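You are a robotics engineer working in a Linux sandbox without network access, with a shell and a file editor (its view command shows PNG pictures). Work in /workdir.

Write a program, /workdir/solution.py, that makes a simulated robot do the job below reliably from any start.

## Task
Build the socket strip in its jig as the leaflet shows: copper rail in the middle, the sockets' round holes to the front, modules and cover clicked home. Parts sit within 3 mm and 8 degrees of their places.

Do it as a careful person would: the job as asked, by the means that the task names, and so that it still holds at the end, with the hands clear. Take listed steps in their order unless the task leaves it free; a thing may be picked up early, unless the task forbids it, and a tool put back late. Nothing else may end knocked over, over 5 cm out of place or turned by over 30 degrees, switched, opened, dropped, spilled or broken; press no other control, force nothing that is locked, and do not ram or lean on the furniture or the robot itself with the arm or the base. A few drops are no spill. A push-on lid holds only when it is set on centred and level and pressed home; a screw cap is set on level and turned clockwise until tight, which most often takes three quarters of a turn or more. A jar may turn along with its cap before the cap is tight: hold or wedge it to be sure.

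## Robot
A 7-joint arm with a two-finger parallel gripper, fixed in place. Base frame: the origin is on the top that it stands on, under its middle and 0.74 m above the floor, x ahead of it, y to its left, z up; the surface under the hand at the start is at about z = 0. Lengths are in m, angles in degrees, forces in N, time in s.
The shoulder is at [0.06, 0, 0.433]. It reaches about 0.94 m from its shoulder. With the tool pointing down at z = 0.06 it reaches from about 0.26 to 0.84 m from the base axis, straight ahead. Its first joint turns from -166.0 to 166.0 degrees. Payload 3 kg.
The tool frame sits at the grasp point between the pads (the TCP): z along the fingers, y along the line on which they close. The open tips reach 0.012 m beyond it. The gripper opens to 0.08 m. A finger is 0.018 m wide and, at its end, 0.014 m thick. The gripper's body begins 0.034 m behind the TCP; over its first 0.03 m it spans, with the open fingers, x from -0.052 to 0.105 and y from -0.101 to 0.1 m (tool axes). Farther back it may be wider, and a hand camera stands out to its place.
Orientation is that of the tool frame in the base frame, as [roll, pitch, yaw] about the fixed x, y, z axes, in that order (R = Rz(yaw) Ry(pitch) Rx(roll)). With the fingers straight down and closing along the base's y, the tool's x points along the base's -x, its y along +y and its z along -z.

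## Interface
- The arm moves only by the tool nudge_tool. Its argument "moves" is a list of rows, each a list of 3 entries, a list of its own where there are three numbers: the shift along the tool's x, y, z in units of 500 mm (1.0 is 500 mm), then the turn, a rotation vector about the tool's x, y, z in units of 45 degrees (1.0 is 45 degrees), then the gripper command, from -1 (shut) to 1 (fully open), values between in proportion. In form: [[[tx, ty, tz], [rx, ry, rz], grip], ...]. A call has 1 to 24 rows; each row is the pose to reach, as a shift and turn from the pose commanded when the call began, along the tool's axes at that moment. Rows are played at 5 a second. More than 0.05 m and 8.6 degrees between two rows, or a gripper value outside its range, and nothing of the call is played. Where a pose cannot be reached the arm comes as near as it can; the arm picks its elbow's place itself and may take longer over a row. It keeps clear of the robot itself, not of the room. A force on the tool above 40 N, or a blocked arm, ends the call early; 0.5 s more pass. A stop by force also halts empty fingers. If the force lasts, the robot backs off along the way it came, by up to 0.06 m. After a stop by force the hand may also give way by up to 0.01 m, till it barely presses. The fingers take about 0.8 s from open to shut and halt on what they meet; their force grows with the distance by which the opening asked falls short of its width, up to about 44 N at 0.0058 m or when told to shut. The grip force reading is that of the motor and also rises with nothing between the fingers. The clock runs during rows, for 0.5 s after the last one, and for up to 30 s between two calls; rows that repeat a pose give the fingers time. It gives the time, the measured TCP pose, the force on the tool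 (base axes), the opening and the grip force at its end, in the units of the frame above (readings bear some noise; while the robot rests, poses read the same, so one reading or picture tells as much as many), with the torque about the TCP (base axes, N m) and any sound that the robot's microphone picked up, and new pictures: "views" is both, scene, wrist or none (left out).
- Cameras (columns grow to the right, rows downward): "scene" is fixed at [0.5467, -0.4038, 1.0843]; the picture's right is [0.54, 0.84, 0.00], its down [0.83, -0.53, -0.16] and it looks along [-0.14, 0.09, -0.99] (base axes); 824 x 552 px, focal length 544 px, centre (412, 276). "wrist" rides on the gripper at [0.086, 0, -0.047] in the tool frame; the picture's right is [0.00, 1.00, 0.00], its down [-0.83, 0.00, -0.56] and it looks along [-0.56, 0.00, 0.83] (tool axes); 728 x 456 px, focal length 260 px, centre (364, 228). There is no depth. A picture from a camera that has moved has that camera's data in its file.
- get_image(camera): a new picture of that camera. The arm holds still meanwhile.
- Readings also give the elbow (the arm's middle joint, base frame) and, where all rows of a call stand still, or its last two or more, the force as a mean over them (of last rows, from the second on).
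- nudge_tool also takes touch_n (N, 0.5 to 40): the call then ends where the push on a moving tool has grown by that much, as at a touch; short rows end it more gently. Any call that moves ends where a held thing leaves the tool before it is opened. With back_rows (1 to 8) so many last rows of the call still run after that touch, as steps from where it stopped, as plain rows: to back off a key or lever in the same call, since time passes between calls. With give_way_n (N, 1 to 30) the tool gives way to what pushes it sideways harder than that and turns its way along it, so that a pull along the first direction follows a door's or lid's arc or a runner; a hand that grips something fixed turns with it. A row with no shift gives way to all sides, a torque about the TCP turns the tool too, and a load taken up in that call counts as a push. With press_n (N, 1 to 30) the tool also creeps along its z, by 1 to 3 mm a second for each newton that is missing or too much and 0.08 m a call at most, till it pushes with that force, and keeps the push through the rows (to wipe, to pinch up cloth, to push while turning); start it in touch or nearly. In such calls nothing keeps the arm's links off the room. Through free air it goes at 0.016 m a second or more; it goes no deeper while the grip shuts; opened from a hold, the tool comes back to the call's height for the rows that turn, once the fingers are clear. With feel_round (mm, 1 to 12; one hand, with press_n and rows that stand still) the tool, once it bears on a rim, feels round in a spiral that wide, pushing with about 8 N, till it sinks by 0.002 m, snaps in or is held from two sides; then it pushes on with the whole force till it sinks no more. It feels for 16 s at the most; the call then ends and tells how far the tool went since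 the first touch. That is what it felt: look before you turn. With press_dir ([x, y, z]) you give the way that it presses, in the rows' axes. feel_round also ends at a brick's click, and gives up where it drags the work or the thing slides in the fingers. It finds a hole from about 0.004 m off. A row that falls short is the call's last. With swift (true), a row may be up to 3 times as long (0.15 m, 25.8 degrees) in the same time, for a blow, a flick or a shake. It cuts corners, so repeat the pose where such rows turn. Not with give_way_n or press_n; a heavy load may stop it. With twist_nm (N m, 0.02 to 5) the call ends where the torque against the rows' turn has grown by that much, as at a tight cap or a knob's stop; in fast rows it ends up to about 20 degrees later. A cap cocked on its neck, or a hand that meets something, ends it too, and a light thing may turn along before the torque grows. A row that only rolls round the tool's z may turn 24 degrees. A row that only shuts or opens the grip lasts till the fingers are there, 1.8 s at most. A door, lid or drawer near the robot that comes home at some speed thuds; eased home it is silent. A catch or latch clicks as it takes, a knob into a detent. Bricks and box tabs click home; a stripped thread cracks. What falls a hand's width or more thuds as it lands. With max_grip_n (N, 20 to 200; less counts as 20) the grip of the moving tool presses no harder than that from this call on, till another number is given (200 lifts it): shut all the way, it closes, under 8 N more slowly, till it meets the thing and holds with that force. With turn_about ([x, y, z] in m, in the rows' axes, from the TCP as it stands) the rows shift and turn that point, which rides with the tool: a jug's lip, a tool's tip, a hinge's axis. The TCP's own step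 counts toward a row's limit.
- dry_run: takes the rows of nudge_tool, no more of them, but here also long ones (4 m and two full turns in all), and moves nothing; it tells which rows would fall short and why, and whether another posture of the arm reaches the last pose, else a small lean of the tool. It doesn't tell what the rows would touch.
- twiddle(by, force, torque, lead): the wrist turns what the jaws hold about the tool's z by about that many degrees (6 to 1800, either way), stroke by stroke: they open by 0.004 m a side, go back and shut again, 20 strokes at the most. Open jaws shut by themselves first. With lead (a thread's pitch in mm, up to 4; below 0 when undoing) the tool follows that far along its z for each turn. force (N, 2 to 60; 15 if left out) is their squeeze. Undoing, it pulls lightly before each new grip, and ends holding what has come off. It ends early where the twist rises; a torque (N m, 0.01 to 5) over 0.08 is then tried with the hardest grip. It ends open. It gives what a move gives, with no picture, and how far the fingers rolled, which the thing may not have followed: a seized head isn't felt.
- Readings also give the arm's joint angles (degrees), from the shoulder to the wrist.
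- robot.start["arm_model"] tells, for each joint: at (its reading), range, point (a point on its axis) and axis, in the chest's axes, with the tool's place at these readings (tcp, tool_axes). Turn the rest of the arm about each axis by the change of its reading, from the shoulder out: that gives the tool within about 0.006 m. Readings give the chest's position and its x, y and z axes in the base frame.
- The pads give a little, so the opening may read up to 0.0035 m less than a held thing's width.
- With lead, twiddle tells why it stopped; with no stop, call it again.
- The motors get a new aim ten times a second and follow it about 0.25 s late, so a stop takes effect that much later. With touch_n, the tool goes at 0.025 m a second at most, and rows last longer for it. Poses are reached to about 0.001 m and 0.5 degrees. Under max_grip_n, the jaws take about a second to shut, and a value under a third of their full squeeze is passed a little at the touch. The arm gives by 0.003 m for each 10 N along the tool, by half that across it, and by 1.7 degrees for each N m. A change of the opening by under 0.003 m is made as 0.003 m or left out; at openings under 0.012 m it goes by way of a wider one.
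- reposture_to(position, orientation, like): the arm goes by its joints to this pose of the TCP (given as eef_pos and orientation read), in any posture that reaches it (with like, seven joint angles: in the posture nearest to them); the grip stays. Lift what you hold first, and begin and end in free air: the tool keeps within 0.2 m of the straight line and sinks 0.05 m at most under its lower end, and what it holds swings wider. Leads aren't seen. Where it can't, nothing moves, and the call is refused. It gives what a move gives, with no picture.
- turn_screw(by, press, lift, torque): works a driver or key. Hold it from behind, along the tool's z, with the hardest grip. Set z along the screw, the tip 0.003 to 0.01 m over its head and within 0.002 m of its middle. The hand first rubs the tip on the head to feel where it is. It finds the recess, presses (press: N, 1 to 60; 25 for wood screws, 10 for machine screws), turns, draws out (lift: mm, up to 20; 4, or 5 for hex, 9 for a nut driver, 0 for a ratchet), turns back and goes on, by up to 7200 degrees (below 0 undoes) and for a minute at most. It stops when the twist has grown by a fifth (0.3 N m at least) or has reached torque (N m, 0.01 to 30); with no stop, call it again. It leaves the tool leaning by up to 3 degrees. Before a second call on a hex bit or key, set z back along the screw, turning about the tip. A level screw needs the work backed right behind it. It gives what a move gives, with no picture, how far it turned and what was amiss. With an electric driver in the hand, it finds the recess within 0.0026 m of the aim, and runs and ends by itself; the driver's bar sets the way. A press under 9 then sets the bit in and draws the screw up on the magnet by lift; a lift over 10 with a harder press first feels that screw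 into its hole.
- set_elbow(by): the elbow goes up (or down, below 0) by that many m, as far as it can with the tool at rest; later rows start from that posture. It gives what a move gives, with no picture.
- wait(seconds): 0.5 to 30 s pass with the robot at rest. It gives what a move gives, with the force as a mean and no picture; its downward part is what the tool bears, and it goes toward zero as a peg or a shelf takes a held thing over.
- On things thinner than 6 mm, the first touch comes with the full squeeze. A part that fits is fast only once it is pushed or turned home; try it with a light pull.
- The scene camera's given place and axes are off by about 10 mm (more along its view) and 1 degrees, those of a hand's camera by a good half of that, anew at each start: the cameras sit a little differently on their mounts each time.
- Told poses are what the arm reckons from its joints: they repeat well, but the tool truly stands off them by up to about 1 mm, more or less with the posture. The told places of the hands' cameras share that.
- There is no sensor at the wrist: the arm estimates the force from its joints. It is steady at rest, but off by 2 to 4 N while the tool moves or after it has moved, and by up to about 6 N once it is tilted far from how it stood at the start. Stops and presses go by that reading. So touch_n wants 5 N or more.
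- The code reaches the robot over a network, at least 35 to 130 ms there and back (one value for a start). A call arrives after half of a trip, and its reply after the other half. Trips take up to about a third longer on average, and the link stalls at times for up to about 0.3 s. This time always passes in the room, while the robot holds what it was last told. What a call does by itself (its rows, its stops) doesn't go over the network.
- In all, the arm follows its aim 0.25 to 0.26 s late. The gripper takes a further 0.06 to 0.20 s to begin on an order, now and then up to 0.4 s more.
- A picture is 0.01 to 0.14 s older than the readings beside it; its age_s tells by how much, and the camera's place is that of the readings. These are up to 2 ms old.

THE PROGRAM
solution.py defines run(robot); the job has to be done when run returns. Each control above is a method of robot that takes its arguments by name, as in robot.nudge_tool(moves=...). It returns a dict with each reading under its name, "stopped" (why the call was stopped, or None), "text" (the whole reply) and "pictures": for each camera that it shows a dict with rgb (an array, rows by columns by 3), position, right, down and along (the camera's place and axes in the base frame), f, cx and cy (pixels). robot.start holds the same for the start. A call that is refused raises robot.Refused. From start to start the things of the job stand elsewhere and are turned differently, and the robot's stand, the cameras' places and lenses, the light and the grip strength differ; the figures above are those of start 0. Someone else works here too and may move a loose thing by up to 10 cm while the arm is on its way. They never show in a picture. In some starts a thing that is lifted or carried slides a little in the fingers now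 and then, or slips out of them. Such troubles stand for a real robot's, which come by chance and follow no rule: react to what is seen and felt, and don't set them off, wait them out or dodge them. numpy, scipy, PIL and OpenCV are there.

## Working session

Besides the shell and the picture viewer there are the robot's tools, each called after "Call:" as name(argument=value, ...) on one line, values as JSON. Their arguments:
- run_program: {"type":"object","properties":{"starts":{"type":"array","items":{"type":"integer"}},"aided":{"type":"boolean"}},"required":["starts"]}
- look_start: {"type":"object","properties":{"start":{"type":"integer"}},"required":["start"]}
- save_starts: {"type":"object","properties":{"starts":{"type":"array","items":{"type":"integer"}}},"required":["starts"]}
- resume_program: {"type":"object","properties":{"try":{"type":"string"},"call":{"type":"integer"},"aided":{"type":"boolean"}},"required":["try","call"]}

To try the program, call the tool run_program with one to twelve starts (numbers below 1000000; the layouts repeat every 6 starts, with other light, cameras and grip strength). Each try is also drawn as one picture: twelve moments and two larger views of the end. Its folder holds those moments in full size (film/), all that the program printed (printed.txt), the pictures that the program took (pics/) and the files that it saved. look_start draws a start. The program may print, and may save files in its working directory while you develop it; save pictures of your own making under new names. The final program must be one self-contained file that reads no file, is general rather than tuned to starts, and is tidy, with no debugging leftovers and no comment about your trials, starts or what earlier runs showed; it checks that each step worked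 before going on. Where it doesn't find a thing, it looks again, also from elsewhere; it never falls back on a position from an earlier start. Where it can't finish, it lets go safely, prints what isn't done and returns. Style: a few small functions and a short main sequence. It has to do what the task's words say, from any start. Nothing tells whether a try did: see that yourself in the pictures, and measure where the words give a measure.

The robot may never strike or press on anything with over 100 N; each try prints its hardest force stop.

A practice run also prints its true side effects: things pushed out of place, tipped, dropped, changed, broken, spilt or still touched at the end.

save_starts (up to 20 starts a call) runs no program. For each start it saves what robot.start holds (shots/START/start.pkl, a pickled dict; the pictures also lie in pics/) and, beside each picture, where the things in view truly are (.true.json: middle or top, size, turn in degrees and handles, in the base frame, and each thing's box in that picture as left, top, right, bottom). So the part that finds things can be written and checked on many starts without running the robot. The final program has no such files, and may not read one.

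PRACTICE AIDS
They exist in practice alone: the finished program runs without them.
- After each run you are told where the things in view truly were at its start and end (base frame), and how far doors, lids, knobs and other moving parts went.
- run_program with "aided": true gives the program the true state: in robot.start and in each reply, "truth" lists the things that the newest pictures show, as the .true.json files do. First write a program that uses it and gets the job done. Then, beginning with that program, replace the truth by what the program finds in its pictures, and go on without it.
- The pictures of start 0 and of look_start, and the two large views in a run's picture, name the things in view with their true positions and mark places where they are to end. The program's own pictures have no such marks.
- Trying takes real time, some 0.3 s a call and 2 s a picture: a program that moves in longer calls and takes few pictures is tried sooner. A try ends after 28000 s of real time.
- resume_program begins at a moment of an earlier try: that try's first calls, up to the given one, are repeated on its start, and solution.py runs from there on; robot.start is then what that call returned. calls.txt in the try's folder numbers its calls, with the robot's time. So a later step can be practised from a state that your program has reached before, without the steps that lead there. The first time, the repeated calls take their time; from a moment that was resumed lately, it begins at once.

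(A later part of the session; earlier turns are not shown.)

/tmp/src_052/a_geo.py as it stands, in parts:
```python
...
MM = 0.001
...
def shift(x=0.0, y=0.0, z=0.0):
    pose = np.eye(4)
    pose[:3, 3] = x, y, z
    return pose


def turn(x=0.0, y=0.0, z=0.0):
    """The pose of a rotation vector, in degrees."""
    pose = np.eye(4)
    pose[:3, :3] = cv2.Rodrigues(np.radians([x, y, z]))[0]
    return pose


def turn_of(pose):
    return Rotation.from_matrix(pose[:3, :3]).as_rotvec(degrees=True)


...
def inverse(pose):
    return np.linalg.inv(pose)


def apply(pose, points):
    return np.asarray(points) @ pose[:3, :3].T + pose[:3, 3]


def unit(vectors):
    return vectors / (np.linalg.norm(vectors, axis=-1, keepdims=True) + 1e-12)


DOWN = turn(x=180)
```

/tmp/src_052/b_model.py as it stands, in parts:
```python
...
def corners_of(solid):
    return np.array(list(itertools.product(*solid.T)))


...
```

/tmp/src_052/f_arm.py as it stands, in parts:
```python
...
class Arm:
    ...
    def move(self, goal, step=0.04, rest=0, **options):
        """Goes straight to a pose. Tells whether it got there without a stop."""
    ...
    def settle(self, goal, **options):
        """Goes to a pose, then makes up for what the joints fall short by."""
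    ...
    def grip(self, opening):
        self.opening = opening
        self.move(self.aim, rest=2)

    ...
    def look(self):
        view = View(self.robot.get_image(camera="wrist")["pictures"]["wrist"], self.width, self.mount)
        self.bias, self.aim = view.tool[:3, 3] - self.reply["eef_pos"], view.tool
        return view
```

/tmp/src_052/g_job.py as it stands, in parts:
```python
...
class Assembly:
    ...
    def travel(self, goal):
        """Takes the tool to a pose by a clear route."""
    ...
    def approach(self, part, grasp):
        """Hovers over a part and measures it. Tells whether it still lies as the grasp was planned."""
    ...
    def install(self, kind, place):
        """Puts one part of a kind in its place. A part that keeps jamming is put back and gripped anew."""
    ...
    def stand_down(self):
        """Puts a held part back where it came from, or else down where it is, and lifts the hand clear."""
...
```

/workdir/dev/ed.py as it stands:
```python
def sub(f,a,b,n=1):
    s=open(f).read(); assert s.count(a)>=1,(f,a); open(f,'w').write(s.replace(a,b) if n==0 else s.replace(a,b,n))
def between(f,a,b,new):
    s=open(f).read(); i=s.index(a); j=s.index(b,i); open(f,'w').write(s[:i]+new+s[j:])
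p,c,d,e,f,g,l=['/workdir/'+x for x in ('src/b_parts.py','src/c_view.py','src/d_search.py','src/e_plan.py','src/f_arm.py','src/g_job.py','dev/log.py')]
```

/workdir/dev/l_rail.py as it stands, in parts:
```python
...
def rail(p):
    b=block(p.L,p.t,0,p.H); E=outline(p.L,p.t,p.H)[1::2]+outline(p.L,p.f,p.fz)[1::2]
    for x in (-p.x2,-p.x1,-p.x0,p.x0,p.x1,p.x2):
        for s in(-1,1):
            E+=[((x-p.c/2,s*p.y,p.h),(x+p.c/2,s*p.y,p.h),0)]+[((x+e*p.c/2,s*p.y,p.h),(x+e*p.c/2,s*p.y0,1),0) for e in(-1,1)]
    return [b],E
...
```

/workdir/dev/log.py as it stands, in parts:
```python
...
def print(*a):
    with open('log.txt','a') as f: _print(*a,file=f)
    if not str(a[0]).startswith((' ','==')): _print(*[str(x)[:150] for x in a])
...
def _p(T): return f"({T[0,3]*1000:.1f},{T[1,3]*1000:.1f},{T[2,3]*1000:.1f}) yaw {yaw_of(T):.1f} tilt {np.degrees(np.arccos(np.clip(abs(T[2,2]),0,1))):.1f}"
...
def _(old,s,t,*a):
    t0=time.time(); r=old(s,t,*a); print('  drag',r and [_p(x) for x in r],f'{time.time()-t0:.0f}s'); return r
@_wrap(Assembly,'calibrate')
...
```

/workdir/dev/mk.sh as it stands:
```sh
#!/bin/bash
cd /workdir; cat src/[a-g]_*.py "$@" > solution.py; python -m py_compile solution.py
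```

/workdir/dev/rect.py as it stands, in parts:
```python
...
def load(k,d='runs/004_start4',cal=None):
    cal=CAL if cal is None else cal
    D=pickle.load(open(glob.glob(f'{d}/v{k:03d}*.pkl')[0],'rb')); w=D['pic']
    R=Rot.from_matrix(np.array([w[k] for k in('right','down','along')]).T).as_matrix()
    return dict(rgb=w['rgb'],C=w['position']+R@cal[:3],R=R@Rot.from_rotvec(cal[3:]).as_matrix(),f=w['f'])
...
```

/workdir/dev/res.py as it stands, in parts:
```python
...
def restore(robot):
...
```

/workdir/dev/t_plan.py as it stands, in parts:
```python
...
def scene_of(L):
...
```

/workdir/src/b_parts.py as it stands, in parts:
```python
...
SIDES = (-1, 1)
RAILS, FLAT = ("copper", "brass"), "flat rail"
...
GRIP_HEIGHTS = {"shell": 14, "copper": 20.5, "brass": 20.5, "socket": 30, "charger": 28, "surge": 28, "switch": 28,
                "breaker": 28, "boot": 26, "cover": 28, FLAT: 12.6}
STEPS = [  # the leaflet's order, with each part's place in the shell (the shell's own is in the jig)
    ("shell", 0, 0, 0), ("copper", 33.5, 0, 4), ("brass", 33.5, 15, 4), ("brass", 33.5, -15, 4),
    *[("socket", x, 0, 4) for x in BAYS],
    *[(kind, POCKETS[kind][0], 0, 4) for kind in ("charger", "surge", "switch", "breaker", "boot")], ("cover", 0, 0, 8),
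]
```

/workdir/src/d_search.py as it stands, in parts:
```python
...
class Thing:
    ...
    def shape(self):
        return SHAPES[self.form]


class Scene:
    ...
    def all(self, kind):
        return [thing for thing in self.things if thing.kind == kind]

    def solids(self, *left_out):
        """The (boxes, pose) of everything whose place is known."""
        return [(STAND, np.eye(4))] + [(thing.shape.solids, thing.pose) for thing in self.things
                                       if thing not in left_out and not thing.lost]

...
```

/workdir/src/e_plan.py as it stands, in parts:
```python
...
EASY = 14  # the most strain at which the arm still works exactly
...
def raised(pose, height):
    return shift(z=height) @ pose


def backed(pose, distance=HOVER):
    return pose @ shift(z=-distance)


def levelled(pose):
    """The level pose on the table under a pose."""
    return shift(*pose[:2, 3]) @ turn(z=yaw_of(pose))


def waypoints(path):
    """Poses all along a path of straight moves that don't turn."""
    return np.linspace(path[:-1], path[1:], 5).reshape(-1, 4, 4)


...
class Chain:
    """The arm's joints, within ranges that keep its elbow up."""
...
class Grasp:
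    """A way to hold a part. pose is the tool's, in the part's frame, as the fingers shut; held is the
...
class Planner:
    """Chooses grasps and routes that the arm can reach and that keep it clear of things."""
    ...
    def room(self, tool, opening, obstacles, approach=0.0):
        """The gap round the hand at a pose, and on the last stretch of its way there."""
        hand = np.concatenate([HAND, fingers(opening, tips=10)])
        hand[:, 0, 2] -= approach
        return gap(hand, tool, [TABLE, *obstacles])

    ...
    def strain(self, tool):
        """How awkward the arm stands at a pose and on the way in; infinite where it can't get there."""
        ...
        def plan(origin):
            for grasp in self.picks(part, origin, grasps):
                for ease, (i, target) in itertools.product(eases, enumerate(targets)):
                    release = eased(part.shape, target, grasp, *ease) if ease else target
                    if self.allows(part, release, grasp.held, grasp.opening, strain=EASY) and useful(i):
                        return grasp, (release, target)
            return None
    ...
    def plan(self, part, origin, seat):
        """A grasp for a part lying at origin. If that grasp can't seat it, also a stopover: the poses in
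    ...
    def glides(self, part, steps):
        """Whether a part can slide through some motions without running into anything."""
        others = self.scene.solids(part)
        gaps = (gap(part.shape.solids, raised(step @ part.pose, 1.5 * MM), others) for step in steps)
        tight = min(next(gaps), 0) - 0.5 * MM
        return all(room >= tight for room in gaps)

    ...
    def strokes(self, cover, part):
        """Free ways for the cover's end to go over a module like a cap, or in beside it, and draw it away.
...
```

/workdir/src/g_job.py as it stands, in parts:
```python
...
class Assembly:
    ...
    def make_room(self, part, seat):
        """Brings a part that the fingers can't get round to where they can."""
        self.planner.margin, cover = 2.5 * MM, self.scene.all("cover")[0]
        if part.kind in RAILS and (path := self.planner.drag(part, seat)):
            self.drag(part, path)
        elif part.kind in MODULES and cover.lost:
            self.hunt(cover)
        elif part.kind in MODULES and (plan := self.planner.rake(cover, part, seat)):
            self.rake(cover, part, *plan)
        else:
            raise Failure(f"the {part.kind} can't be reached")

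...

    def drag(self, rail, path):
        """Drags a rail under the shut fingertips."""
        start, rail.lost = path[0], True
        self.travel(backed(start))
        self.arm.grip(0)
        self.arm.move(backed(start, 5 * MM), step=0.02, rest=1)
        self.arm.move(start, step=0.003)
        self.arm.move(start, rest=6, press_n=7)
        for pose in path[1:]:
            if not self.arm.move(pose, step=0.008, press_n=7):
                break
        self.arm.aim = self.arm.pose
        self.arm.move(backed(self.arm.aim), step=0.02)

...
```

```bash
cd /workdir && grep -v "swing\|move grip" runs/056_start110/log.txt | awk '/##/{n=0} {n++} n==1||n==4||n==5||n==7' | cut -c1-190
```

```text
  look v1 bias [-0.3  1.   0.5]
  ## pos -0.08 -0.04
    move run [0.6 0.1 0.4 0.2 0.  0.1] t176 F[-1.2, 1.1, 6.9] w0.0 g28.0
    move run [-0.6  1.7 -1.9  0.   0.  -0.1] t179 F[4.5, -0.5, 6.6] w0.0 g28.0
  T [([0.363, -0.19, 0.002], 1.0, 90)]
  ## pos 0.08 0.04
    move run [ 0.1 -0.2  0.5 -0.1 -0.1 -0. ] t188 F[-0.7, 1.5, 6.3] w0.0 g27.6
    move run [ -0.6 -76.7  -2.1  -0.   -0.1  -0.1] t189 F[-1.2, 1.7, 0.0] w0.0 g0.1 stopped=stopped in row 2: the force on the tool passed its limit at 40 N (the readings are from after the 
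  T [([0.364, -0.19, 0.002], 1.0, 90)]
  ## pos -0.08 0
    move run [-0.5  0.1  0.5  0.1 -0.  -0. ] t197 F[-1.2, 1.6, 7.1] w0.0 g0.0
    move run [-0.3  2.1 -1.8 -0.1 -0.1 -0.1] t200 F[4.8, 1.1, 4.9] w0.0 g0.1
  T [([0.288, -0.188, 0.002], 1.0, 90)]
  ## pos 0.08 0
    move run [ 0.  -0.1  0.7  0.1 -0.  -0. ] t207 F[-0.7, 1.0, 7.1] w0.0 g0.1
    move run [  1.5 -76.2  -2.5   0.1  -0.   -0.1] t208 F[-0.6, -0.1, 0.2] w0.0 g0.1 stopped=stopped in row 2: the force on the tool passed its limit at 40 N (the readings are from after the
  T [([0.289, -0.188, 0.002], 1.0, 90)]
  ## slow -0.08 -0.03
    move run [ 0.2 -0.   0.5  0.1 -0.  -0. ] t216 F[0.3, 1.3, 8.2] w0.0 g0.1
    move run [-0.3 16.1 -1.8  0.1  0.2 -0.1] t220 F[1.1, 1.2, -1.5] w0.0 g0.1 out of reach, approached as far as the arm can=row 17 (row 17: joint 6 at its end (1 is at the shoulder); short 
  T [([0.262, -0.19, 0.002], 1.0, 90)]
  ## slow 0.08 0.02
    move run [-0.2 -0.6  0.7  0.2 -0.1 -0.3] t229 F[0.8, 2.0, 6.6] w0.0 g0.1
    move run [ -1.  -75.1  -2.2   0.2  -0.1  -0.4] t231 F[0.6, 1.3, 3.6] w0.0 g0.0 stopped=stopped in row 3: the force on the tool changed by as much as was asked; the commanded pose now lie
  T [([0.265, -0.189, 0.002], 1.0, 90)]
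  ## slow -0.08 0.01
    move run [-0.1 -0.4  0.6  0.  -0.4  0.1] t238 F[0.1, 1.3, 4.7] w0.1 g0.4
    move run [-1.   0.7 -2.   0.1 -0.1 -0.3] t243 F[2.0, -0.3, 4.4] w0.0 g0.1
  T [([0.232, -0.189, 0.002], 1.0, 90)]
  ## slow 0.08 -0.01
    move run [-0.1 -0.2  0.9 -0.1  0.1  0.3] t252 F[-0.3, 1.7, 7.8] w0.0 g0.3
    move run [  0.2 -59.   -2.3  -0.2   0.2   0.2] t254 F[0.3, 0.7, 2.5] w0.0 g0.0 stopped=stopped in row 7: the force on the tool changed by as much as was asked; the commanded pose now lie
  T [([0.237, -0.187, 0.002], 1.0, 90)]
  ## press -0.08 -0.04
```

```bash
cd /workdir && python - <<'EOF'
exec(open('dev/ed.py').read())
between(e,'''    """Grasps for a rail that lies on its side."""''','''

@functools.cache
def fetching''','''    """Grasps for a rail that lies on its side. A pitched hand stands higher, for its fingers' corners."""
    slants = (0, 0), (0, 12), (0, -12), (0, 22), (0, -22), (15, 0), (25, 0)
    ways = itertools.product((0, 180), slants, (35, 50, 65, 80, 95), SIDES)
    return [Grasp(FLAT, heading, pitch, roll, offset * side, shift(z=(GRIP_HEIGHTS[FLAT] + pitch / 7) * MM))
            for heading, (pitch, roll), offset, side in ways]
''')
between(e,'''    def slides(self, rail):''','''    def strokes(''','''    def slides(self, rail):
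        """Free ways to slide a rail along, then aside, the easiest first. Each is its lengths and its motions."""
        level = levelled(rail.pose)
        slides = itertools.product((0, 30, -30, 55, -55, 80, -80, 120, -120, 170, -170),
                                   (0, 4, -4, 9, -9, 16, -16, 30, -30), (0, 3, -3, 6, -6))
        for x, y, yaw in sorted(slides, key=lambda slide: np.abs(slide) @ [1, 3, 10]):
            steps = [level @ shift(x * MM * ahead, y * MM * aside) @ turn(z=yaw * aside) @ inverse(level)
                     for ahead, aside in ((0, 0), (1 / 3, 0), (2 / 3, 0), (1, 0), (1, 0.5), (1, 1))]
            if (x or y) and self.glides(rail, steps):
                yield (x, y), steps

    def drag(self, rail, seat):
        """Poses of the shut fingers that slide a rail towards where there is room to take it; or None.
        They push its end, or else press on its top, but not away from the arm's base, as they would dig in."""
        def tool(x, y, z, heading):
            return level @ shift(x * MM, y * MM, z) @ turn(z=heading) @ DOWN

        others, level = self.scene.solids(rail), levelled(rail.pose)
        low, high = np.sort(apply(rail.pose, corners_of(rail.shape.bounds))[:, 2])[[0, -1]] + [13.5 * MM, 11.8 * MM]
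        outward = unit(level[:2, 3] - self.chain.points[0, :2]) @ level[:2, :2]
        for slide, steps in self.slides(rail):
            side, digs = np.sign(slide[0]), np.sign(slide) * outward > 0.55
            if digs[1] or not self.plan(rail, steps[-1] @ raised(level, rail.pose[2, 3]), seat):
                continue
            pushes = [[tool(x, y, low, heading) for x in np.linspace(-120 * side, slide[0] - 112 * side, 4)]
                      for y in (0, 6, -6) for heading in (90, 270) if side]
            presses = [steps @ tool(x, y, high, heading) for x in (0, 40, -40) for y in (0, 6, -6, 11, -11)
                       for heading in (90, 270, 180) if not digs[0]]
            for path in pushes + presses:
                if (all(self.room(pose, 0, others) > 0.5 * MM for pose in path)
                        and max(self.strain(path[0]), self.strain(path[-1])) < EASY):
                    return path[0], *path[3::2]
        return None

''')
between(g,'''        """Drags a rail under the shut fingertips."""''','''    def approach(''','''        """Slides a rail with the shut fingertips."""
        rail.lost = True
        self.travel(backed(path[0]))
        self.arm.grip(0)
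        self.arm.settle(backed(path[0], 8 * MM))
        for pose in path:
            if not self.arm.move(pose, step=0.008, touch_n=20):
                break
        self.arm.move(backed(self.arm.aim), step=0.02)

''')
EOF
cat > dev/t_gap.py <<'EOF'
exec(open('/workdir/dev/t_plan.py').read().split("if __name__")[0])
rng=np.random.default_rng(int(sys.argv[1]))
for L in map(int,sys.argv[2:]):
  for trial in range(3):
    sc,J=scene_of(L); pl=Planner(Chain(pickle.load(open(f'/workdir/shots/{L}/start.pkl','rb'))),sc)
    sh=sc.all('shell')[0]; sc.vacant=[sh.pose@shift(x) for x in (0,.06,-.06,.12,-.12)]; sh.pose=J; t=sc.all('copper')[0]; t.form=FLAT
    x,y,flip=rng.uniform(-15,35),rng.uniform(55,70),rng.integers(2)*180
    t.pose=levelled(J)@shift(x*MM,y*MM)@turn(z=flip+rng.uniform(-.5,.5)); seat=J@shift(.0335,0,.004); out=f'L{L} ({x:.0f},{y:.0f},{flip})'; t0=time.time()
    for i in range(6):
        for pl.margin in (2.5*MM,1.2*MM):
            if r:=pl.plan(t,t.pose,seat): break
        if r: out+=f' PLAN{r[0].way}'; break
        pl.margin=2.5*MM; P=pl.drag(t,seat)
        if not P: out+=' NONE'; break
        if len(P)==2:
            d=(P[1]-P[0])[:3,3]; t.pose=shift(*d*(1-.008/np.linalg.norm(d)))@t.pose; out+=f' push{(d@J[:3,0])*1000:.0f}'
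        else:
            k=rng.uniform(.5,1); d=(P[2]-P[0])[:3,3]; a=turn_of(P[2]@inverse(P[0]))[2]; out+=f' press{((d@J[:3,:2])*1000).round()}{a:.0f}'
            t.pose=shift(*P[0][:3,3]+k*d)@turn(z=a*k*.6)@shift(*-P[0][:3,3])@t.pose
    print(out,f'{time.time()-t0:.0f}s',flush=True)
EOF
(timeout 570 python dev/t_gap.py 1 2 0 1 > /tmp/g1.txt 2>&1 &); timeout 570 python dev/t_gap.py 2 5 3 4 > /tmp/g2.txt 2>&1; cat /tmp/g1.txt /tmp/g2.txt
```

```text
L2 (11,69,0) push88 push38 PLAN(180, 0, 0, 95) 33s
L2 (1,61,0) push-38 press[-0.  4.]-6 push-38 press[-0.  4.]-3 PLAN(180, 25, 0, -95) 67s
L2 (-14,66,180) push-38 push-38 press[-0.  4.]-3 PLAN(0, 15, 0, -95) 56s
L0 (0,62,180) push38 press[0. 4.]6 push63 press[-0.  4.]0 push38 PLAN(180, 25, 0, -95) 66s
L0 (-2,66,0) push63 press[0. 4.]3 PLAN(180, 0, 0, 95) 27s
L0 (33,66,0) push38 press[0. 4.]3 push63 PLAN(180, 0, 0, 95) 24s
L1 (-7,70,0) push-63 push-63 PLAN(180, 0, 0, -95) 23s
L1 (16,67,180) push38 push38 press[0. 4.]3 PLAN(180, 0, 0, -80) 45s
L1 (-13,63,180) push-128 PLAN(180, 0, 0, 80) 33s
L5 (-2,59,0) push-38 press[-0.  7.]-3 push-38 press[0. 4.]0 PLAN(180, 0, 0, -65) 48s
L5 (-6,56,180) push-38 push-88 PLAN(0, 25, 0, -95) 55s
L5 (18,63,0) push38 press[1. 4.]6 push63 PLAN(180, 0, 0, 95) 76s
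L3 (6,64,0) push88 press[0. 4.]3 press[-171.   -1.]-6 push-38 push-63 PLAN(180, 25, 0, -95) 88s
L3 (-6,60,180) push-63 push-63 PLAN(0, 25, 0, -95) 44s
L3 (24,60,180) push63 press[-0.  4.]6 press[-0.  2.]3 PLAN(0, 0, 0, 95) 46s
```

```bash
cd /workdir && python - <<'EOF'
exec(open('dev/ed.py').read())
between(e,'''    def slides(self, rail):''','''    def strokes(''','''    def slides(self, rail):
        """Free ways to slide a rail along, aside or both, the easiest first. Each lists its level poses in turn."""
        level, asides = levelled(rail.pose), itertools.product((4, -4, 9, -9, 16, -16, 30, -30), (0, 3, -3, 6, -6))
        slides = itertools.product((0, 30, -30, 55, -55, 80, -80, 120, -120, 170, -170), [(0, 0), *asides])
        for x, (y, yaw) in sorted(slides, key=lambda slide: np.abs(np.hstack(slide)) @ [1, 6, 15])[1:]:
            stages = [level] + [level @ shift(x * MM)] * bool(x) + [level @ shift(x * MM, y * MM) @ turn(z=yaw)] * bool(y)
            if self.glides(rail, waypoints(stages) @ inverse(level)):
                yield stages

    def shove(self, rail, start, end):
        """The ends of a stroke of the shut fingers that slides a rail between two level poses; or None.
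        They push its end, or else press on its top, but not away from the arm's base, as they would dig in."""
        low, high = np.sort(apply(rail.pose, corners_of(rail.shape.bounds))[:, 2])[[0, -1]] + [13.5 * MM, 11.8 * MM]
        way = unit((end - start)[:3, 3])
        side, digs = round(way @ start[:3, 0]), way[:2] @ unit(start[:2, 3] - self.chain.points[0, :2]) > 0.55
        pushes = [[start @ shift(-120 * side * MM, y * MM, low), end @ shift(-112 * side * MM, y * MM, low)]
                  for y in (0, 6, -6) if side]
        presses = [[start, end] @ shift(x * MM, y * MM, high)
                   for x in (0, 40, -40, 70, -70) for y in (0, 6, -6, 11, -11) if not digs]
        for ends, heading in itertools.product(pushes + presses, (90, 270, 180)):
            ends = list(ends @ turn(z=heading) @ DOWN)
            free = all(self.room(pose, 0, self.scene.solids(rail)) > 0.5 * MM for pose in waypoints(ends))
            if free and all(self.strain(pose) < EASY for pose in ends):
                return ends
        return None

    def drag(self, rail, seat):
        """Strokes of the shut fingers that bring a rail to where there is room to take it; or None."""
        for stages in self.slides(rail):
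            if self.plan(rail, raised(stages[-1], rail.pose[2, 3]), seat):
                shoves = [self.shove(rail, *ends) for ends in itertools.pairwise(stages)]
                if all(shoves):
                    return shoves
        return None

''')
sub(e,'''    """Poses all along a path of straight moves that don't turn."""''','''    """Poses all along a path of straight moves that hardly turn."""''')
between(g,'''    def drag(self, rail, path):''','''    def approach(''','''    def drag(self, rail, shoves):
        """Slides a rail with the shut fingertips."""
        rail.lost = True
        for start, end in shoves:
            self.travel(backed(start))
            self.arm.grip(0)
            self.arm.settle(backed(start, 8 * MM))
            if self.arm.move(start, step=0.008, touch_n=20):
                self.arm.move(end, step=0.008, touch_n=20)
            self.arm.move(backed(self.arm.aim), step=0.02)

''')
sub(g,'''(path := self.planner.drag(part, seat)):
            self.drag(part, path)''','''(shoves := self.planner.drag(part, seat)):
            self.drag(part, shoves)''')
sub(l,"r and [_p(x) for x in r],","r and [_p(x) for y in r for x in y],")
between('dev/t_gap.py',"        if len(P)==2:","    print(out",'''        for P in P:
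          if P[0][2,3]<.014:
            d=(P[1]-P[0])[:3,3]; t.pose=shift(*d*(1-.008/np.linalg.norm(d)))@t.pose; out+=f' push{(d@J[:3,0])*1000:.0f}'
          else:
            k=rng.uniform(.5,1); d=(P[1]-P[0])[:3,3]; a=turn_of(P[1]@inverse(P[0]))[2]; out+=f' press{((d@J[:3,:2])*1000).round()}{a:.0f}'
            t.pose=shift(*P[0][:3,3]+k*d)@turn(z=a*k*.6)@shift(*-P[0][:3,3])@t.pose
        out+=' |'
''')
EOF
awk 'length>120 {print FILENAME": "FNR}' src/*.py
(timeout 570 python dev/t_gap.py 1 2 0 1 > /tmp/g1.txt 2>&1 &); timeout 570 python dev/t_gap.py 2 5 3 4 > /tmp/g2.txt 2>&1; cat /tmp/g1.txt /tmp/g2.txt
```

```text
src/e_plan.py: 271
L2 (11,69,0) push128 | PLAN(180, 0, 0, 95) 17s
L2 (1,61,0) push128 | PLAN(180, 0, 0, 95) 20s
L2 (5,63,0) push128 | PLAN(180, 0, 0, 95) 23s
L0 (12,60,0) push128 | PLAN(180, 0, 0, 80) 17s
L0 (0,62,180) push128 | PLAN(180, 0, 0, -95) 22s
L0 (-5,59,0) push128 | PLAN(0, 25, 0, -95) 18s
L1 (-1,62,0) push128 | PLAN(0, 25, 0, -95) 21s
L1 (21,63,180) push128 | PLAN(180, 25, 0, -80) 23s
L1 (-7,70,0) push38 press[ 1. -4.]6 | push128 | PLAN(0, 25, 0, -65) 44s
L5 (-2,59,0) push-38 press[-0.  7.]-3 | push-38 press[0. 4.]0 | PLAN(180, 0, 0, -65) 31s
L5 (-6,56,180) push-178 | PLAN(0, 25, 0, -35) 39s
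L5 (18,63,0) push38 press[1. 4.]6 | push63 | PLAN(180, 0, 0, 95) 46s
L3 (6,64,0) push88 press[0. 4.]3 | press[-170.   -6.]0 press[-1.  5.]-6 | push-63 press[-0.  4.]-3 | push-38 | PLAN(180, 25, 0, -95) 80s
L3 (11,68,180) push-38 press[-0.  0.]-6 | push-38 | PLAN(0, 25, 0, -95) 25s
L3 (9,65,180) push-88 press[-0.  4.]-3 | push-88 | PLAN(0, 25, 0, -65) 30s
L4 (-5,68,180) push38 press[0. 0.]6 | push63 | PLAN(180, 0, 0, -80) 24s
L4 (5,63,180) push128 press[ 0. -4.]0 | PLAN(180, 0, 0, -95) 27s
L4 (7,68,0) push38 press[0. 0.]6 | push88 | PLAN(0, 25, 0, -65) 24s
```

```bash
cd /workdir && python - <<'EOF'
exec(open('dev/ed.py').read())
sub(e,'''            stages = [level] + [level @ shift(x * MM)] * bool(x) + [level @ shift(x * MM, y * MM) @ turn(z=yaw)] * bool(y)
''','''            along, aside = level @ shift(x * MM), shift(y=y * MM) @ turn(z=yaw)
            stages = [level] + [along] * bool(x) + [along @ aside] * bool(y)
''')
EOF
cat > /tmp/body5.py <<'EOF'

def run(robot):
    job=restore(robot); job.arm.opening=job.arm.width; job.arm.look()
    kind,*place=STEPS[sum(t.seated for t in job.scene.things)]
    try: job.install(kind,shift(*np.multiply(place,MM)))
    except Failure as e: print('Stopped',e)
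    job.stand_down()
EOF
python dev/res.py 054_start110 24 /tmp/body5.py; grep -l "^  drag \[" runs/0[345]*/log.txt
```

```text
try 054_start110 call 83
runs/032_start0/log.txt
runs/032_start2/log.txt
runs/034_start2/log.txt
runs/034_start4/log.txt
runs/034_start5/log.txt
runs/034_start7/log.txt
runs/035_start3/log.txt
runs/035_start4/log.txt
runs/040_start57/log.txt
runs/054_start110/log.txt
```

Call:
resume_program(try="054_start110", call=83, aided=true)

```text
start 110: the program ran to its end; ended at 319 s after 75 calls; force stops 0; side effects: none; picture: runs/057_start110/film.png
truly, at the start (base frame, m): bottom shell middle [0.176, -0.364, 0.007], turned 2.0 degrees; brass rail middle [0.4, -0.13, 0.013], turned 0.0 degrees; copper rail middle [0.4, -0.1, 0.013], turned 0.0 degrees; brass rail middle [0.4, -0.16, 0.013], turned 0.0 degrees; cord boot middle [0.754, -0.121, 0.014], turned -6.0 degrees; socket module middle [0.13, -0.247, 0.018], turned -6.0 degrees; socket module middle [0.04, -0.205, 0.018], turned 8.0 degrees; socket module middle [0.256, -0.1, 0.018], turned 31.0 degrees; socket module middle [0.145, -0.152, 0.018], turned -6.0 degrees; switch module middle [0.684, -0.141, 0.019], turned 24.0 degrees; breaker module middle [0.759, -0.294, 0.02], turned 18.0 degrees; charger module middle [0.543, -0.143, 0.018], turned -8.0 degrees; surge module middle [0.658, -0.206, 0.018], turned -10.0 degrees; strip cover middle [0.609, -0.356, 0.016], turned 0.0 degrees
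truly, at the end (base frame, m): bottom shell middle [0.408, -0.25, 0.015], turned 0.0 degrees; brass rail middle [0.4, -0.13, 0.013], turned 0.0 degrees; copper rail middle [0.434, -0.25, 0.019], turned 0.0 degrees; brass rail middle [0.4, -0.16, 0.013], turned 0.0 degrees; cord boot middle [0.754, -0.121, 0.014], turned -6.0 degrees; socket module middle [0.13, -0.247, 0.018], turned -6.0 degrees; socket module middle [0.04, -0.205, 0.018], turned 8.0 degrees; socket module middle [0.256, -0.1, 0.018], turned 31.0 degrees; switch module middle [0.684, -0.141, 0.019], turned 24.0 degrees; breaker module middle [0.759, -0.294, 0.02], turned 18.0 degrees; charger module middle [0.543, -0.143, 0.018], turned -8.0 degrees; surge module middle [0.658, -0.206, 0.018], turned -10.0 degrees; strip cover middle [0.609, -0.356, 0.016], turned 0.0 degrees; leaflet middle [0.421, 0.053, 0.133], turned 1.0 degrees
```

```bash
cd /workdir && grep -v "^    swing\|move settle\|shine\|move height_at" runs/057_start110/log.txt | cut -c1-190
```

```text
  look v1 bias [-0.3  1.   0.5]
  TRUTH copper rail [0.411, -0.188, 0.002] 1.0 tilt 90 [0.0, 0.005]
== copper real 1s
  plan copper (410.7,-188.0,1.4) yaw 0.4 tilt 3.1 None  1.2 1s
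  drag ['(290.7,-188.9,14.2) yaw 90.4 tilt 0.0', '(418.7,-188.0,14.2) yaw 90.4 tilt 0.0'] 14s
    move grip [-0.1 -0.  -0.2  0.1  0.   0. ] t187 F[1.3, 0.1, 0.4] w0.0 g27.8
    move drag [-0.1  0.9 -0.6  0.3  0.1 -0.1] t190 F[0.2, 0.0, 0.3] w0.0 g27.7
    move drag [ 0.   0.2  0.1  0.3  0.1 -0.1] t196 F[-1.4, 0.4, -1.4] w0.0 g28.2
    move drag [-0.7  0.6 -0.3  0.2  0.1 -0.1] t197 F[1.7, -0.4, -2.0] w0.0 g27.7
    move hunt [-0.7  0.5 -0.1  0.2  0.1 -0.1] t198 F[0.3, -0.9, -1.9] w12.0 g0.0
  look v2 bias [-0.5  0.8  0.1]
  TRUTH copper rail [0.53, -0.188, 0.002] 0.0 tilt 90 [0.0, 0.005]
  look v3 bias [-0.2  1.6  0.4]
  TRUTH copper rail [0.53, -0.188, 0.002] 0.0 tilt 90 [0.0, 0.005]
  look v4 bias [0.3 1.1 0.2]
  TRUTH copper rail [0.53, -0.188, 0.002] 0.0 tilt 90 [0.0, 0.005]
  NORECOVER flat rail [0.21, 0.39] (410.7,-188.0,1.4) yaw 0.4 tilt 3.1 9s
  look v5 bias [-0.   0.9  0.3]
  TRUTH copper rail [0.53, -0.188, 0.002] 0.0 tilt 90 [0.0, 0.005]
  recover flat rail [0.27, 0.5] (529.8,-186.6,-1.3) yaw 0.4 tilt 3.7 10s
  look v6 bias [-1.   1.9 -0. ]
  TRUTH copper rail [0.53, -0.188, 0.002] 0.0 tilt 90 [0.0, 0.005]
  look v7 bias [-0.2  1.1  0.4]
  TRUTH copper rail [0.53, -0.188, 0.002] 0.0 tilt 90 [0.0, 0.005]
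  hunted flat rail (529.4,-187.0,0.6) yaw 0.4 tilt 0.3 False [0.37, 0.61, 0.49]
  plan copper (529.4,-187.0,0.6) yaw 0.4 tilt 0.3 (180, 0, 0, 95) via (528.6,-200.2,8.0) yaw 0.0 tilt 0.0 2.5 65s
    move grip [-0.  -0.   0.1 -0.  -0.   0.1] t246 F[-1.0, 0.1, -0.3] w29.0 g0.1
  look v8 bias [-0.3  1.   0.6]
  TRUTH copper rail [0.53, -0.188, 0.002] 0.0 tilt 90 [0.0, 0.005]
    move take [ 0.2 -0.2 -0.4 -0.1 -0.  -0.1] t249 F[1.2, -0.1, 0.9] w19.0 g0.0
    move take [ 0.1 -0.2 -1.5  0.  -0.   0. ] t250 F[-0.7, 1.4, 2.5] w18.9 g0.1
    move grip [-0.2 -0.6 -1.5  0.1 -0.1  0. ] t252 F[0.2, -0.3, 3.6] w11.8 g35.9
    move take [ 0.7  0.2 -0.4  0.  -0.   0. ] t253 F[0.8, -0.2, -2.4] w11.8 g36.3
    move set_down [-0.7  0.8  0.3  0.1 -0.1  0. ] t255 F[0.3, 0.1, -0.9] w11.8 g36.1
    move set_down [ 0.4  0.1 -1.   0.1  0.   0. ] t256 F[1.2, 0.0, 1.7] w11.8 g36.5 stopped=stopped in row 3: the force on the tool changed by as much as was asked; the commanded pose now li
    move grip [ 0.   0.  -0.  -0.   0.   0.1] t258 F[0.8, 0.0, 1.1] w23.8 g0.2
    move let_go [-0.1  0.1 -0.4  0.  -0.1  0.1] t259 F[1.4, 0.1, -1.7] w23.8 g0.0
    move hunt [ 0.   0.3  0.5 -0.   0.   0.1] t260 F[0.7, 0.9, -1.9] w11.8 g0.1
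  look v9 bias [-0.1  1.   0.6]
  TRUTH copper rail [0.528, -0.194, 0.007] 0.0 tilt 0 [0.0, 0.013]
  look v10 bias [-0.3  1.5  0.2]
  TRUTH copper rail [0.528, -0.194, 0.007] 0.0 tilt 0 [0.0, 0.013]
  look v11 bias [0.1 1.5 0.3]
  TRUTH copper rail [0.528, -0.194, 0.007] 0.0 tilt 0 [0.0, 0.013]
  recover copper [0.65, 0.49] (527.8,-193.5,0.6) yaw -0.2 tilt 0.5 9s
  look v12 bias [-0.4  1.6  0.5]
  look v13 bias [-0.2  1.   0.4]
  hunted copper (528.1,-192.8,0.1) yaw -0.1 tilt 0.5 False [0.46, 0.62, 0.61]
  plan copper (528.1,-192.8,0.1) yaw -0.1 tilt 0.5 (180, 0, 5, -28)  2.5 38s
    move grip [ 0.1 -0.1  0.1 -0.   0.   0.1] t293 F[-0.2, -0.3, -0.2] w23.8 g0.1
  look v14 bias [0.1 1.4 0.5]
    move take [ 0.5 -0.3 -0.1 -0.   0.   0.4] t297 F[0.4, 0.7, 0.9] w13.8 g0.0
    move grip [ 0.5 -0.1 -0.2 -0.   0.   0.4] t299 F[0.5, 0.8, 0.8] w3.2 g36.0
    move take [ 0.8  0.2 -0.6 -0.   0.1  0.4] t300 F[0.3, 0.7, -2.0] w3.2 g36.2
  look v15 bias [-0.2  1.2  0.6]
  end 0.9
  load [ 0.9  0.1  0.1  0.1 -0.   0. ] 0.7 []
  base [ 0.8 -0.3  0.   0.   0.  -0.1] 0.74
    move grip [-0.3 -0.   0.1  0.2  0.1  0.2] t308 F[0.1, 0.5, 0.0] w13.3 g0.0
    move let_go [ 0.2  0.3 -0.2  0.2  0.1  0.2] t310 F[-0.3, 0.3, -2.0] w13.3 g0.1
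    move bed_rail [ 0.4  0.5 -0.   0.3  0.   0.2] t318 F[0.6, 0.6, -1.1] w0.0 g26.2
  bed True
  look v16 bias [ 0.   1.2 -0.2]
  base [ 0.1 -0.1 -0.   0.  -0.  -0. ] 0.82
  sits copper [-0.5  0.   0.5 -0.   0.1 -0.1] 0.69
    move stand_down [ 0.4 -0.5 -0.2 -0.1 -0.   0. ] t319 F[-0.6, 0.6, -2.4] w0.0 g26.4
```

```bash
cd /workdir && python - <<'EOF'
exec(open('dev/ed.py').read())
sub(g,'''                self.arm.move(end, step=0.008, touch_n=20)
''','''                self.arm.move(end, step=0.008, touch_n=20)
                rail.pose = shift(*(self.arm.pose - start)[:3, 3]) @ rail.pose
''')
EOF
python dev/res.py 054_start110 49 /tmp/body5.py
```

```text
try 054_start110 call 178
```

Call:
resume_program(try="054_start110", call=178, aided=true)

```text
start 110: the program ran to its end; ended at 496 s after 57 calls; force stops 2, the hardest at 40 N; side effects: none; picture: runs/058_start110/film.png
truly, at the start (base frame, m): bottom shell middle [0.176, -0.364, 0.007], turned 2.0 degrees; brass rail middle [0.4, -0.13, 0.013], turned 0.0 degrees; copper rail middle [0.4, -0.1, 0.013], turned 0.0 degrees; brass rail middle [0.4, -0.16, 0.013], turned 0.0 degrees; cord boot middle [0.754, -0.121, 0.014], turned -6.0 degrees; socket module middle [0.13, -0.247, 0.018], turned -6.0 degrees; socket module middle [0.04, -0.205, 0.018], turned 8.0 degrees; socket module middle [0.256, -0.1, 0.018], turned 31.0 degrees; socket module middle [0.145, -0.152, 0.018], turned -6.0 degrees; switch module middle [0.684, -0.141, 0.019], turned 24.0 degrees; breaker module middle [0.759, -0.294, 0.02], turned 18.0 degrees; charger module middle [0.543, -0.143, 0.018], turned -8.0 degrees; surge module middle [0.658, -0.206, 0.018], turned -10.0 degrees; strip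 cover middle [0.609, -0.356, 0.016], turned 0.0 degrees
truly, at the end (base frame, m): bottom shell middle [0.408, -0.25, 0.015], turned 0.0 degrees; brass rail middle [0.4, -0.13, 0.013], turned 0.0 degrees; copper rail middle [0.433, -0.25, 0.019], turned 0.0 degrees; brass rail middle [0.4, -0.16, 0.013], turned 0.0 degrees; cord boot middle [0.754, -0.121, 0.014], turned -6.0 degrees; socket module middle [0.13, -0.247, 0.018], turned -6.0 degrees; socket module middle [0.04, -0.205, 0.018], turned 8.0 degrees; socket module middle [0.256, -0.1, 0.018], turned 31.0 degrees; switch module middle [0.684, -0.141, 0.019], turned 24.0 degrees; breaker module middle [0.759, -0.294, 0.02], turned 18.0 degrees; charger module middle [0.543, -0.143, 0.018], turned -8.0 degrees; surge module middle [0.658, -0.206, 0.018], turned -10.0 degrees; strip cover middle [0.609, -0.356, 0.016], turned 0.0 degrees; leaflet middle [0.421, 0.053, 0.133], turned 1.0 degrees
```

```bash
cd /workdir && grep -v "^    swing\|move settle\|shine\|move height_at" runs/058_start110/log.txt | cut -c1-190
```

```text
  look v1 bias [-0.4  1.2  0.3]
  TRUTH copper rail [0.306, -0.18, 0.002] -4.0 tilt 90 [0.0, 0.005]
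== copper real 175s
  plan copper (306.0,-178.6,-0.1) yaw -3.6 tilt 4.3 (180, 25, 0, -80) via (599.8,-218.7,8.0) yaw -90.0 tilt 0.0 1.2 3s
    move grip [-0.   0.1  0.1 -0.  -0.   0.1] t409 F[1.6, -0.4, -0.6] w29.0 g0.0
  look v2 bias [0.3 1.  0.4]
  TRUTH copper rail [0.306, -0.18, 0.002] -4.0 tilt 90 [0.0, 0.005]
    move take [ 0.2  0.2 -0.5 -0.1 -0.2  0. ] t412 F[0.6, -0.5, 0.8] w19.0 g0.1
    move take [ 1.1  0.5 -1.6 -0.  -0.1  0.1] t413 F[0.1, -0.4, 4.4] w18.9 g0.1
    move grip [ 0.6  0.  -1.5  0.1 -0.1  0.2] t415 F[1.1, -1.3, 5.9] w11.7 g35.9
    move take [ 0.1  0.4 -0.9 -0.3  0.2 -0. ] t416 F[1.0, 0.2, -1.6] w11.7 g36.2
    move set_down [ 0.  -0.4  0.3 -0.  -0.3  0.3] t423 F[-0.4, 1.1, -2.2] w11.7 g36.2
    move set_down [ 0.4 -0.5 -0.2 -0.  -0.4  0.3] t424 F[1.0, 0.2, 1.1] w11.7 g36.2
    move grip [-0.2 -0.3  0.7  0.3 -0.1  0.5] t425 F[1.1, 0.3, -0.2] w23.7 g0.1
    move let_go [-0.  -1.   0.8  0.3 -0.1  0.5] t426 F[0.6, -0.3, -1.8] w23.7 g0.0
    move hunt [ 0.2 -0.8  0.6  0.3 -0.1  0.5] t428 F[1.3, -0.1, -2.5] w11.7 g0.1
  look v3 bias [-0.2  0.8  0.5]
  TRUTH copper rail [0.608, -0.22, 0.007] -90.0 tilt 0 [0.0, 0.013]
  look v4 bias [-0.5  1.5  0.1]
  TRUTH copper rail [0.608, -0.22, 0.007] -90.0 tilt 0 [0.0, 0.013]
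  look v5 bias [ 0.3  1.1 -0.1]
  TRUTH copper rail [0.608, -0.22, 0.007] -90.0 tilt 0 [0.0, 0.013]
  recover copper [0.64, 0.29] (607.5,-219.4,-0.7) yaw -90.0 tilt 0.8 9s
  look v6 bias [-0.3  1.3  0.3]
  look v7 bias [-0.4  1.   0.2]
  hunted copper (607.5,-219.2,-0.6) yaw -89.8 tilt 0.2 False [0.29, 0.62, 0.62]
  plan copper (607.5,-219.2,-0.6) yaw -89.8 tilt 0.2 (180, 0, 0, -69)  2.5 39s
    move grip [ 0.  -0.1  0.1 -0.   0.  -0.1] t466 F[0.2, 0.4, -0.6] w23.7 g0.0
  look v8 bias [-0.3  0.9  0.2]
    move take [-0.1 -0.3  0.5  0.2  0.2  0.1] t472 F[1.4, -0.2, 0.4] w13.7 g0.1
    move grip [-0.1 -0.3  0.3  0.2  0.1  0. ] t474 F[1.1, -0.4, 0.6] w3.2 g36.1
    move take [-0.3 -0.1  0.4  0.2  0.2  0.1] t475 F[0.7, 0.7, -2.2] w3.2 g36.1
  look v9 bias [-0.1  1.6  0.2]
  end 1.2
  load [ 1.   0.1  0.1  0.1 -0.  -0. ] 0.7 []
  base [ 0.7 -0.2 -0.  -0.   0.  -0. ] 0.78
    move grip [ 0.1  0.   0.3 -0.4 -0.1  0.1] t486 F[0.7, 0.4, -0.1] w13.3 g0.1
    move let_go [ 0.5  0.1 -0.1 -0.3 -0.1  0.1] t487 F[-0.1, 0.1, -2.1] w13.3 g0.0
    move bed_rail [-0.2  0.4 -0.2 -0.2 -0.2 -0. ] t495 F[1.8, 0.1, -1.9] w0.0 g26.1
  bed True
  look v10 bias [-0.2  1.2  0.3]
  base [-0.1  0.1 -0.   0.   0.  -0. ] 0.82
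  sits copper [-0.7 -0.1  0.3  0.2  0.1 -0. ] 0.62
    move stand_down [ 0.5 -0.7  0.2  0.  -0.1  0. ] t496 F[0.5, 0.1, -2.0] w0.0 g25.8
```

```bash
cd /workdir && cat > /tmp/t8.py <<'EOF'
import glob,pickle,numpy as np,re,collections
np.set_printoptions(suppress=True,linewidth=160,precision=2)
for batch in ('04[047]','050','054'):
  R=collections.defaultdict(list)
  for d in sorted(glob.glob(f'/workdir/runs/{batch}_*')):
    F=sorted(glob.glob(d+'/v*.pkl'))
    if len(F)<40: continue
    T={}
    for f in F[-3:]:
        tr=pickle.load(open(f,'rb')).get('truth') or []
        L=int(d.split('start')[1])%6; o=np.array([[.45,-.2],[.2,-.45],[.4,-.25],[.45,-.2],[.45,-.2],[.4,-.25]][L]); ax=1 if L==1 else 0
        for x in tr:
            p=(np.array(x['centre'][:2])-o)*1000
            if abs(p[1-ax])<3 and abs(p[ax])<190: T[(x['name'],round((p[ax]+35.5)/46) if 'socket' in x['name'] else 0)]=p[ax]
    if ('bottom shell',0) in T:
        for k,v in T.items(): R[k].append(v-(T[('bottom shell',0)]-8.5 if 'shell' not in k[0] else 0))
  print(batch,{f'{k[0][:6]}{k[1]}':(round(float(np.mean(v)),2),len(v)) for k,v in sorted(R.items())})
  H=[]
  for d in sorted(glob.glob(f'/workdir/runs/{batch}_*')):
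    cur='';seq=[];n=-1
    for l in open(d+'/log.txt'):
        if l.startswith('=='): cur=l.split()[1]; n+=cur=='socket'
        if cur!='socket': continue
        m=re.match(r'    move (\w+) \[(.*?)\] t\d+ F\[(.*?)\]',l)
        if m and m[1]=='push_home': seq.append([*map(float,m[2].split())])
        elif seq: s=np.array(seq); H.append([n,s[0,2],s[1,2]-s[0,2],s[0,0],s[1,0]-s[0,0],s[2,0]-s[0,0]]); seq=[]
  H=np.array(H); print('  n',len(H),'first lag',np.histogram(-H[:,1],[-1,.5,1,1.5,2,2.5,3,20])[0])
  k=H[:,1]<-2; print('  rib contacts',H[k][:,[0,3,5]].tolist())
EOF
python /tmp/t8.py; sed -n '297,301p' runs/054_start102/log.txt | cut -c1-150
```

```text
04[047] {'bottom0': (8.43, 21), 'breake0': (-99.5, 21), 'charge0': (147.5, 21), 'copper0': (33.83, 21), 'cord b0': (-165.93, 21), 'socket0': (-35.26, 21), 'socket1': (10.69, 21), 'socket2': (56.93, 21), 'socket3': (102.83, 21), 'strip 0': (0.21, 21), 'surge 0': (-76.5, 21), 'switch0': (-126.5, 19)}
  n 102 first lag [ 0 10 44 26 11  6  5]
  rib contacts [[0.0, 0.8, 0.0], [0.0, 1.4, 0.30000000000000004], [0.0, 0.7, 0.7], [3.0, -0.5, -0.19999999999999996], [3.0, -0.4, 0.10000000000000003], [3.0, -0.8, 0.30000000000000004], [3.0, -0.2, -0.2], [3.0, 0.1, -0.1], [3.0, -0.2, 0.5], [3.0, -0.9, 0.4], [3.0, 0.4, -0.30000000000000004], [3.0, 0.3, -0.6], [0.0, -0.1, -0.19999999999999998], [1.0, 0.6, 0.0], [3.0, 0.5, 0.5], [3.0, 0.0, -0.1], [3.0, 0.2, -0.30000000000000004], [2.0, 0.5, 0.5], [2.0, 1.0, -1.5], [3.0, -0.2, 0.0]]
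050 {'bottom0': (8.58, 12), 'breake0': (-99.5, 11), 'charge0': (147.5, 11), 'copper0': (33.67, 12), 'cord b0': (-165.77, 11), 'socket0': (-35.25, 12), 'socket1': (10.92, 12), 'socket2': (57.0, 12), 'socket3': (102.86, 11), 'strip 0': (0.14, 11), 'surge 0': (-76.5, 11), 'switch0': (-126.5, 11)}
  n 48 first lag [ 0  7 27 10  2  2  0]
  rib contacts [[3.0, -0.2, -0.2], [3.0, -0.1, -0.30000000000000004], [3.0, -0.6, 0.8], [1.0, 0.9, 0.09999999999999998]]
054 {'bottom0': (8.42, 12), 'breake0': (-99.5, 10), 'charge0': (147.5, 10), 'copper0': (33.77, 11), 'cord b0': (-165.72, 9), 'socket0': (-35.2, 10), 'socket1': (10.8, 10), 'socket2': (56.9, 10), 'socket3': (103.0, 10), 'strip 0': (0.1, 10), 'surge 0': (-76.5, 10), 'switch0': (-126.5, 10)}
  n 43 first lag [ 0  6 17 10  4  4  2]
  rib contacts [[2.0, 2.2, -1.7000000000000002], [2.0, -0.7, 0.0], [3.0, -0.3, 0.0], [3.0, -0.2, 0.1], [3.0, -0.7, 0.8999999999999999], [2.0, 0.2, -0.2], [3.0, -0.0, 0.1], [2.0, -0.6, 0.6]]
  base [-1.2  0.1 -0.  -0.   0.   0. ] 0.62
    move settle [ 0.7 -0.7 -0.3  0.2  0.2 -0.3] t309 F[0.0, 0.1, -0.5] w45.2 g36.8
    move settle [-0.7 -0.2 -0.7  0.2  0.2 -0.3] t310 F[0.2, -0.1, -1.1] w45.2 g36.9
    move settle [ 0.3  0.1 -0.3  0.2  0.2 -0.3] t311 F[0.8, -0.4, -1.7] w45.2 g36.5
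    move push_home [  2.2  -0.  -11.4   0.2   0.2  -0.3] t313 F[-0.2, 1.1, 1.8] w45.2 g36.8 stopped=stopped in row 4: the force on the tool changed by
```

```bash
cd /workdir && cat > /tmp/t9.py <<'EOF'
import glob,pickle,numpy as np,re,collections
R=collections.defaultdict(list)
for d in sorted(glob.glob(f'/workdir/runs/0[45]*')):
    F=sorted(glob.glob(d+'/v*.pkl'))
    if len(F)<40: continue
    T={}
    L=int(d.split('start')[1])%6; o=np.array([[.45,-.2],[.2,-.45],[.4,-.25],[.45,-.2],[.45,-.2],[.4,-.25]][L]); ax=1 if L==1 else 0
    for f in F[-3:]:
        for x in pickle.load(open(f,'rb')).get('truth') or []:
            p=(np.array(x['centre'][:2])-o)*1000
            if abs(p[1-ax])<3 and abs(p[ax])<190: T[(x['name'][:6],round((p[ax]+35.5)/46) if 'socket' in x['name'] else 0)]=p[ax]
    if ('bottom',0) in T:
        R[L,'shell'].append(T['bottom',0]-8.5)
        for k,v in T.items():
            if k[0]=='socket': R[L,'socket'].append(round(v-(T['bottom',0]-8.5)+35.5-46*k[1],1))
for k,v in sorted(R.items()): print(k,round(np.mean(v),2),sorted(collections.Counter(np.round(v,1).tolist()).items()))
EOF
python /tmp/t9.py; grep -c "socket: it didn't" runs/0[345]*/log.txt | grep -v ":0"; ls -d runs/0[345]* | wc -l
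```

```text
(0, 'shell') -0.2 [(-0.5, 7), (0.5, 3)]
(0, 'socket') 0.35 [(0.0, 26), (1.0, 14)]
(1, 'shell') -0.41 [(-0.5, 10), (0.5, 1)]
(1, 'socket') -0.18 [(-1.0, 8), (-0.0, 36)]
(2, 'shell') -0.1 [(-0.5, 6), (0.5, 4)]
(2, 'socket') 0.5 [(0.0, 18), (1.0, 18)]
(3, 'shell') 0.14 [(-0.5, 4), (0.5, 7)]
(3, 'socket') 0.45 [(0.0, 24), (1.0, 20)]
(4, 'shell') 0.3 [(-0.5, 2), (0.5, 8)]
(4, 'socket') 0.34 [(0.0, 23), (1.0, 12)]
(5, 'shell') 0.21 [(-0.5, 2), (0.5, 5)]
(5, 'socket') 0.39 [(-1.0, 1), (0.0, 15), (1.0, 12)]
runs/035_start1/log.txt:8
runs/035_start2/log.txt:1
runs/036_start34/log.txt:3
runs/036_start38/log.txt:1
runs/037_start1/log.txt:2
runs/038_start16/log.txt:1
runs/039_start47/log.txt:1
runs/040_start49/log.txt:9
runs/040_start55/log.txt:1
runs/040_start62/log.txt:1
runs/042_start74/log.txt:2
runs/042_start78/log.txt:2
runs/047_start85/log.txt:1
runs/050_start99/log.txt:1
runs/054_start102/log.txt:1
runs/054_start104/log.txt:1
runs/054_start108/log.txt:1
128
```

```bash
cd /workdir && awk 'length>120 {print FILENAME": "FNR}' src/*.py; python -m pyflakes --version 2>/dev/null; dev/mk.sh dev/log.py; rm -rf /tmp/src_059; cp -r src /tmp/src_059
```

```text
(no output)
```

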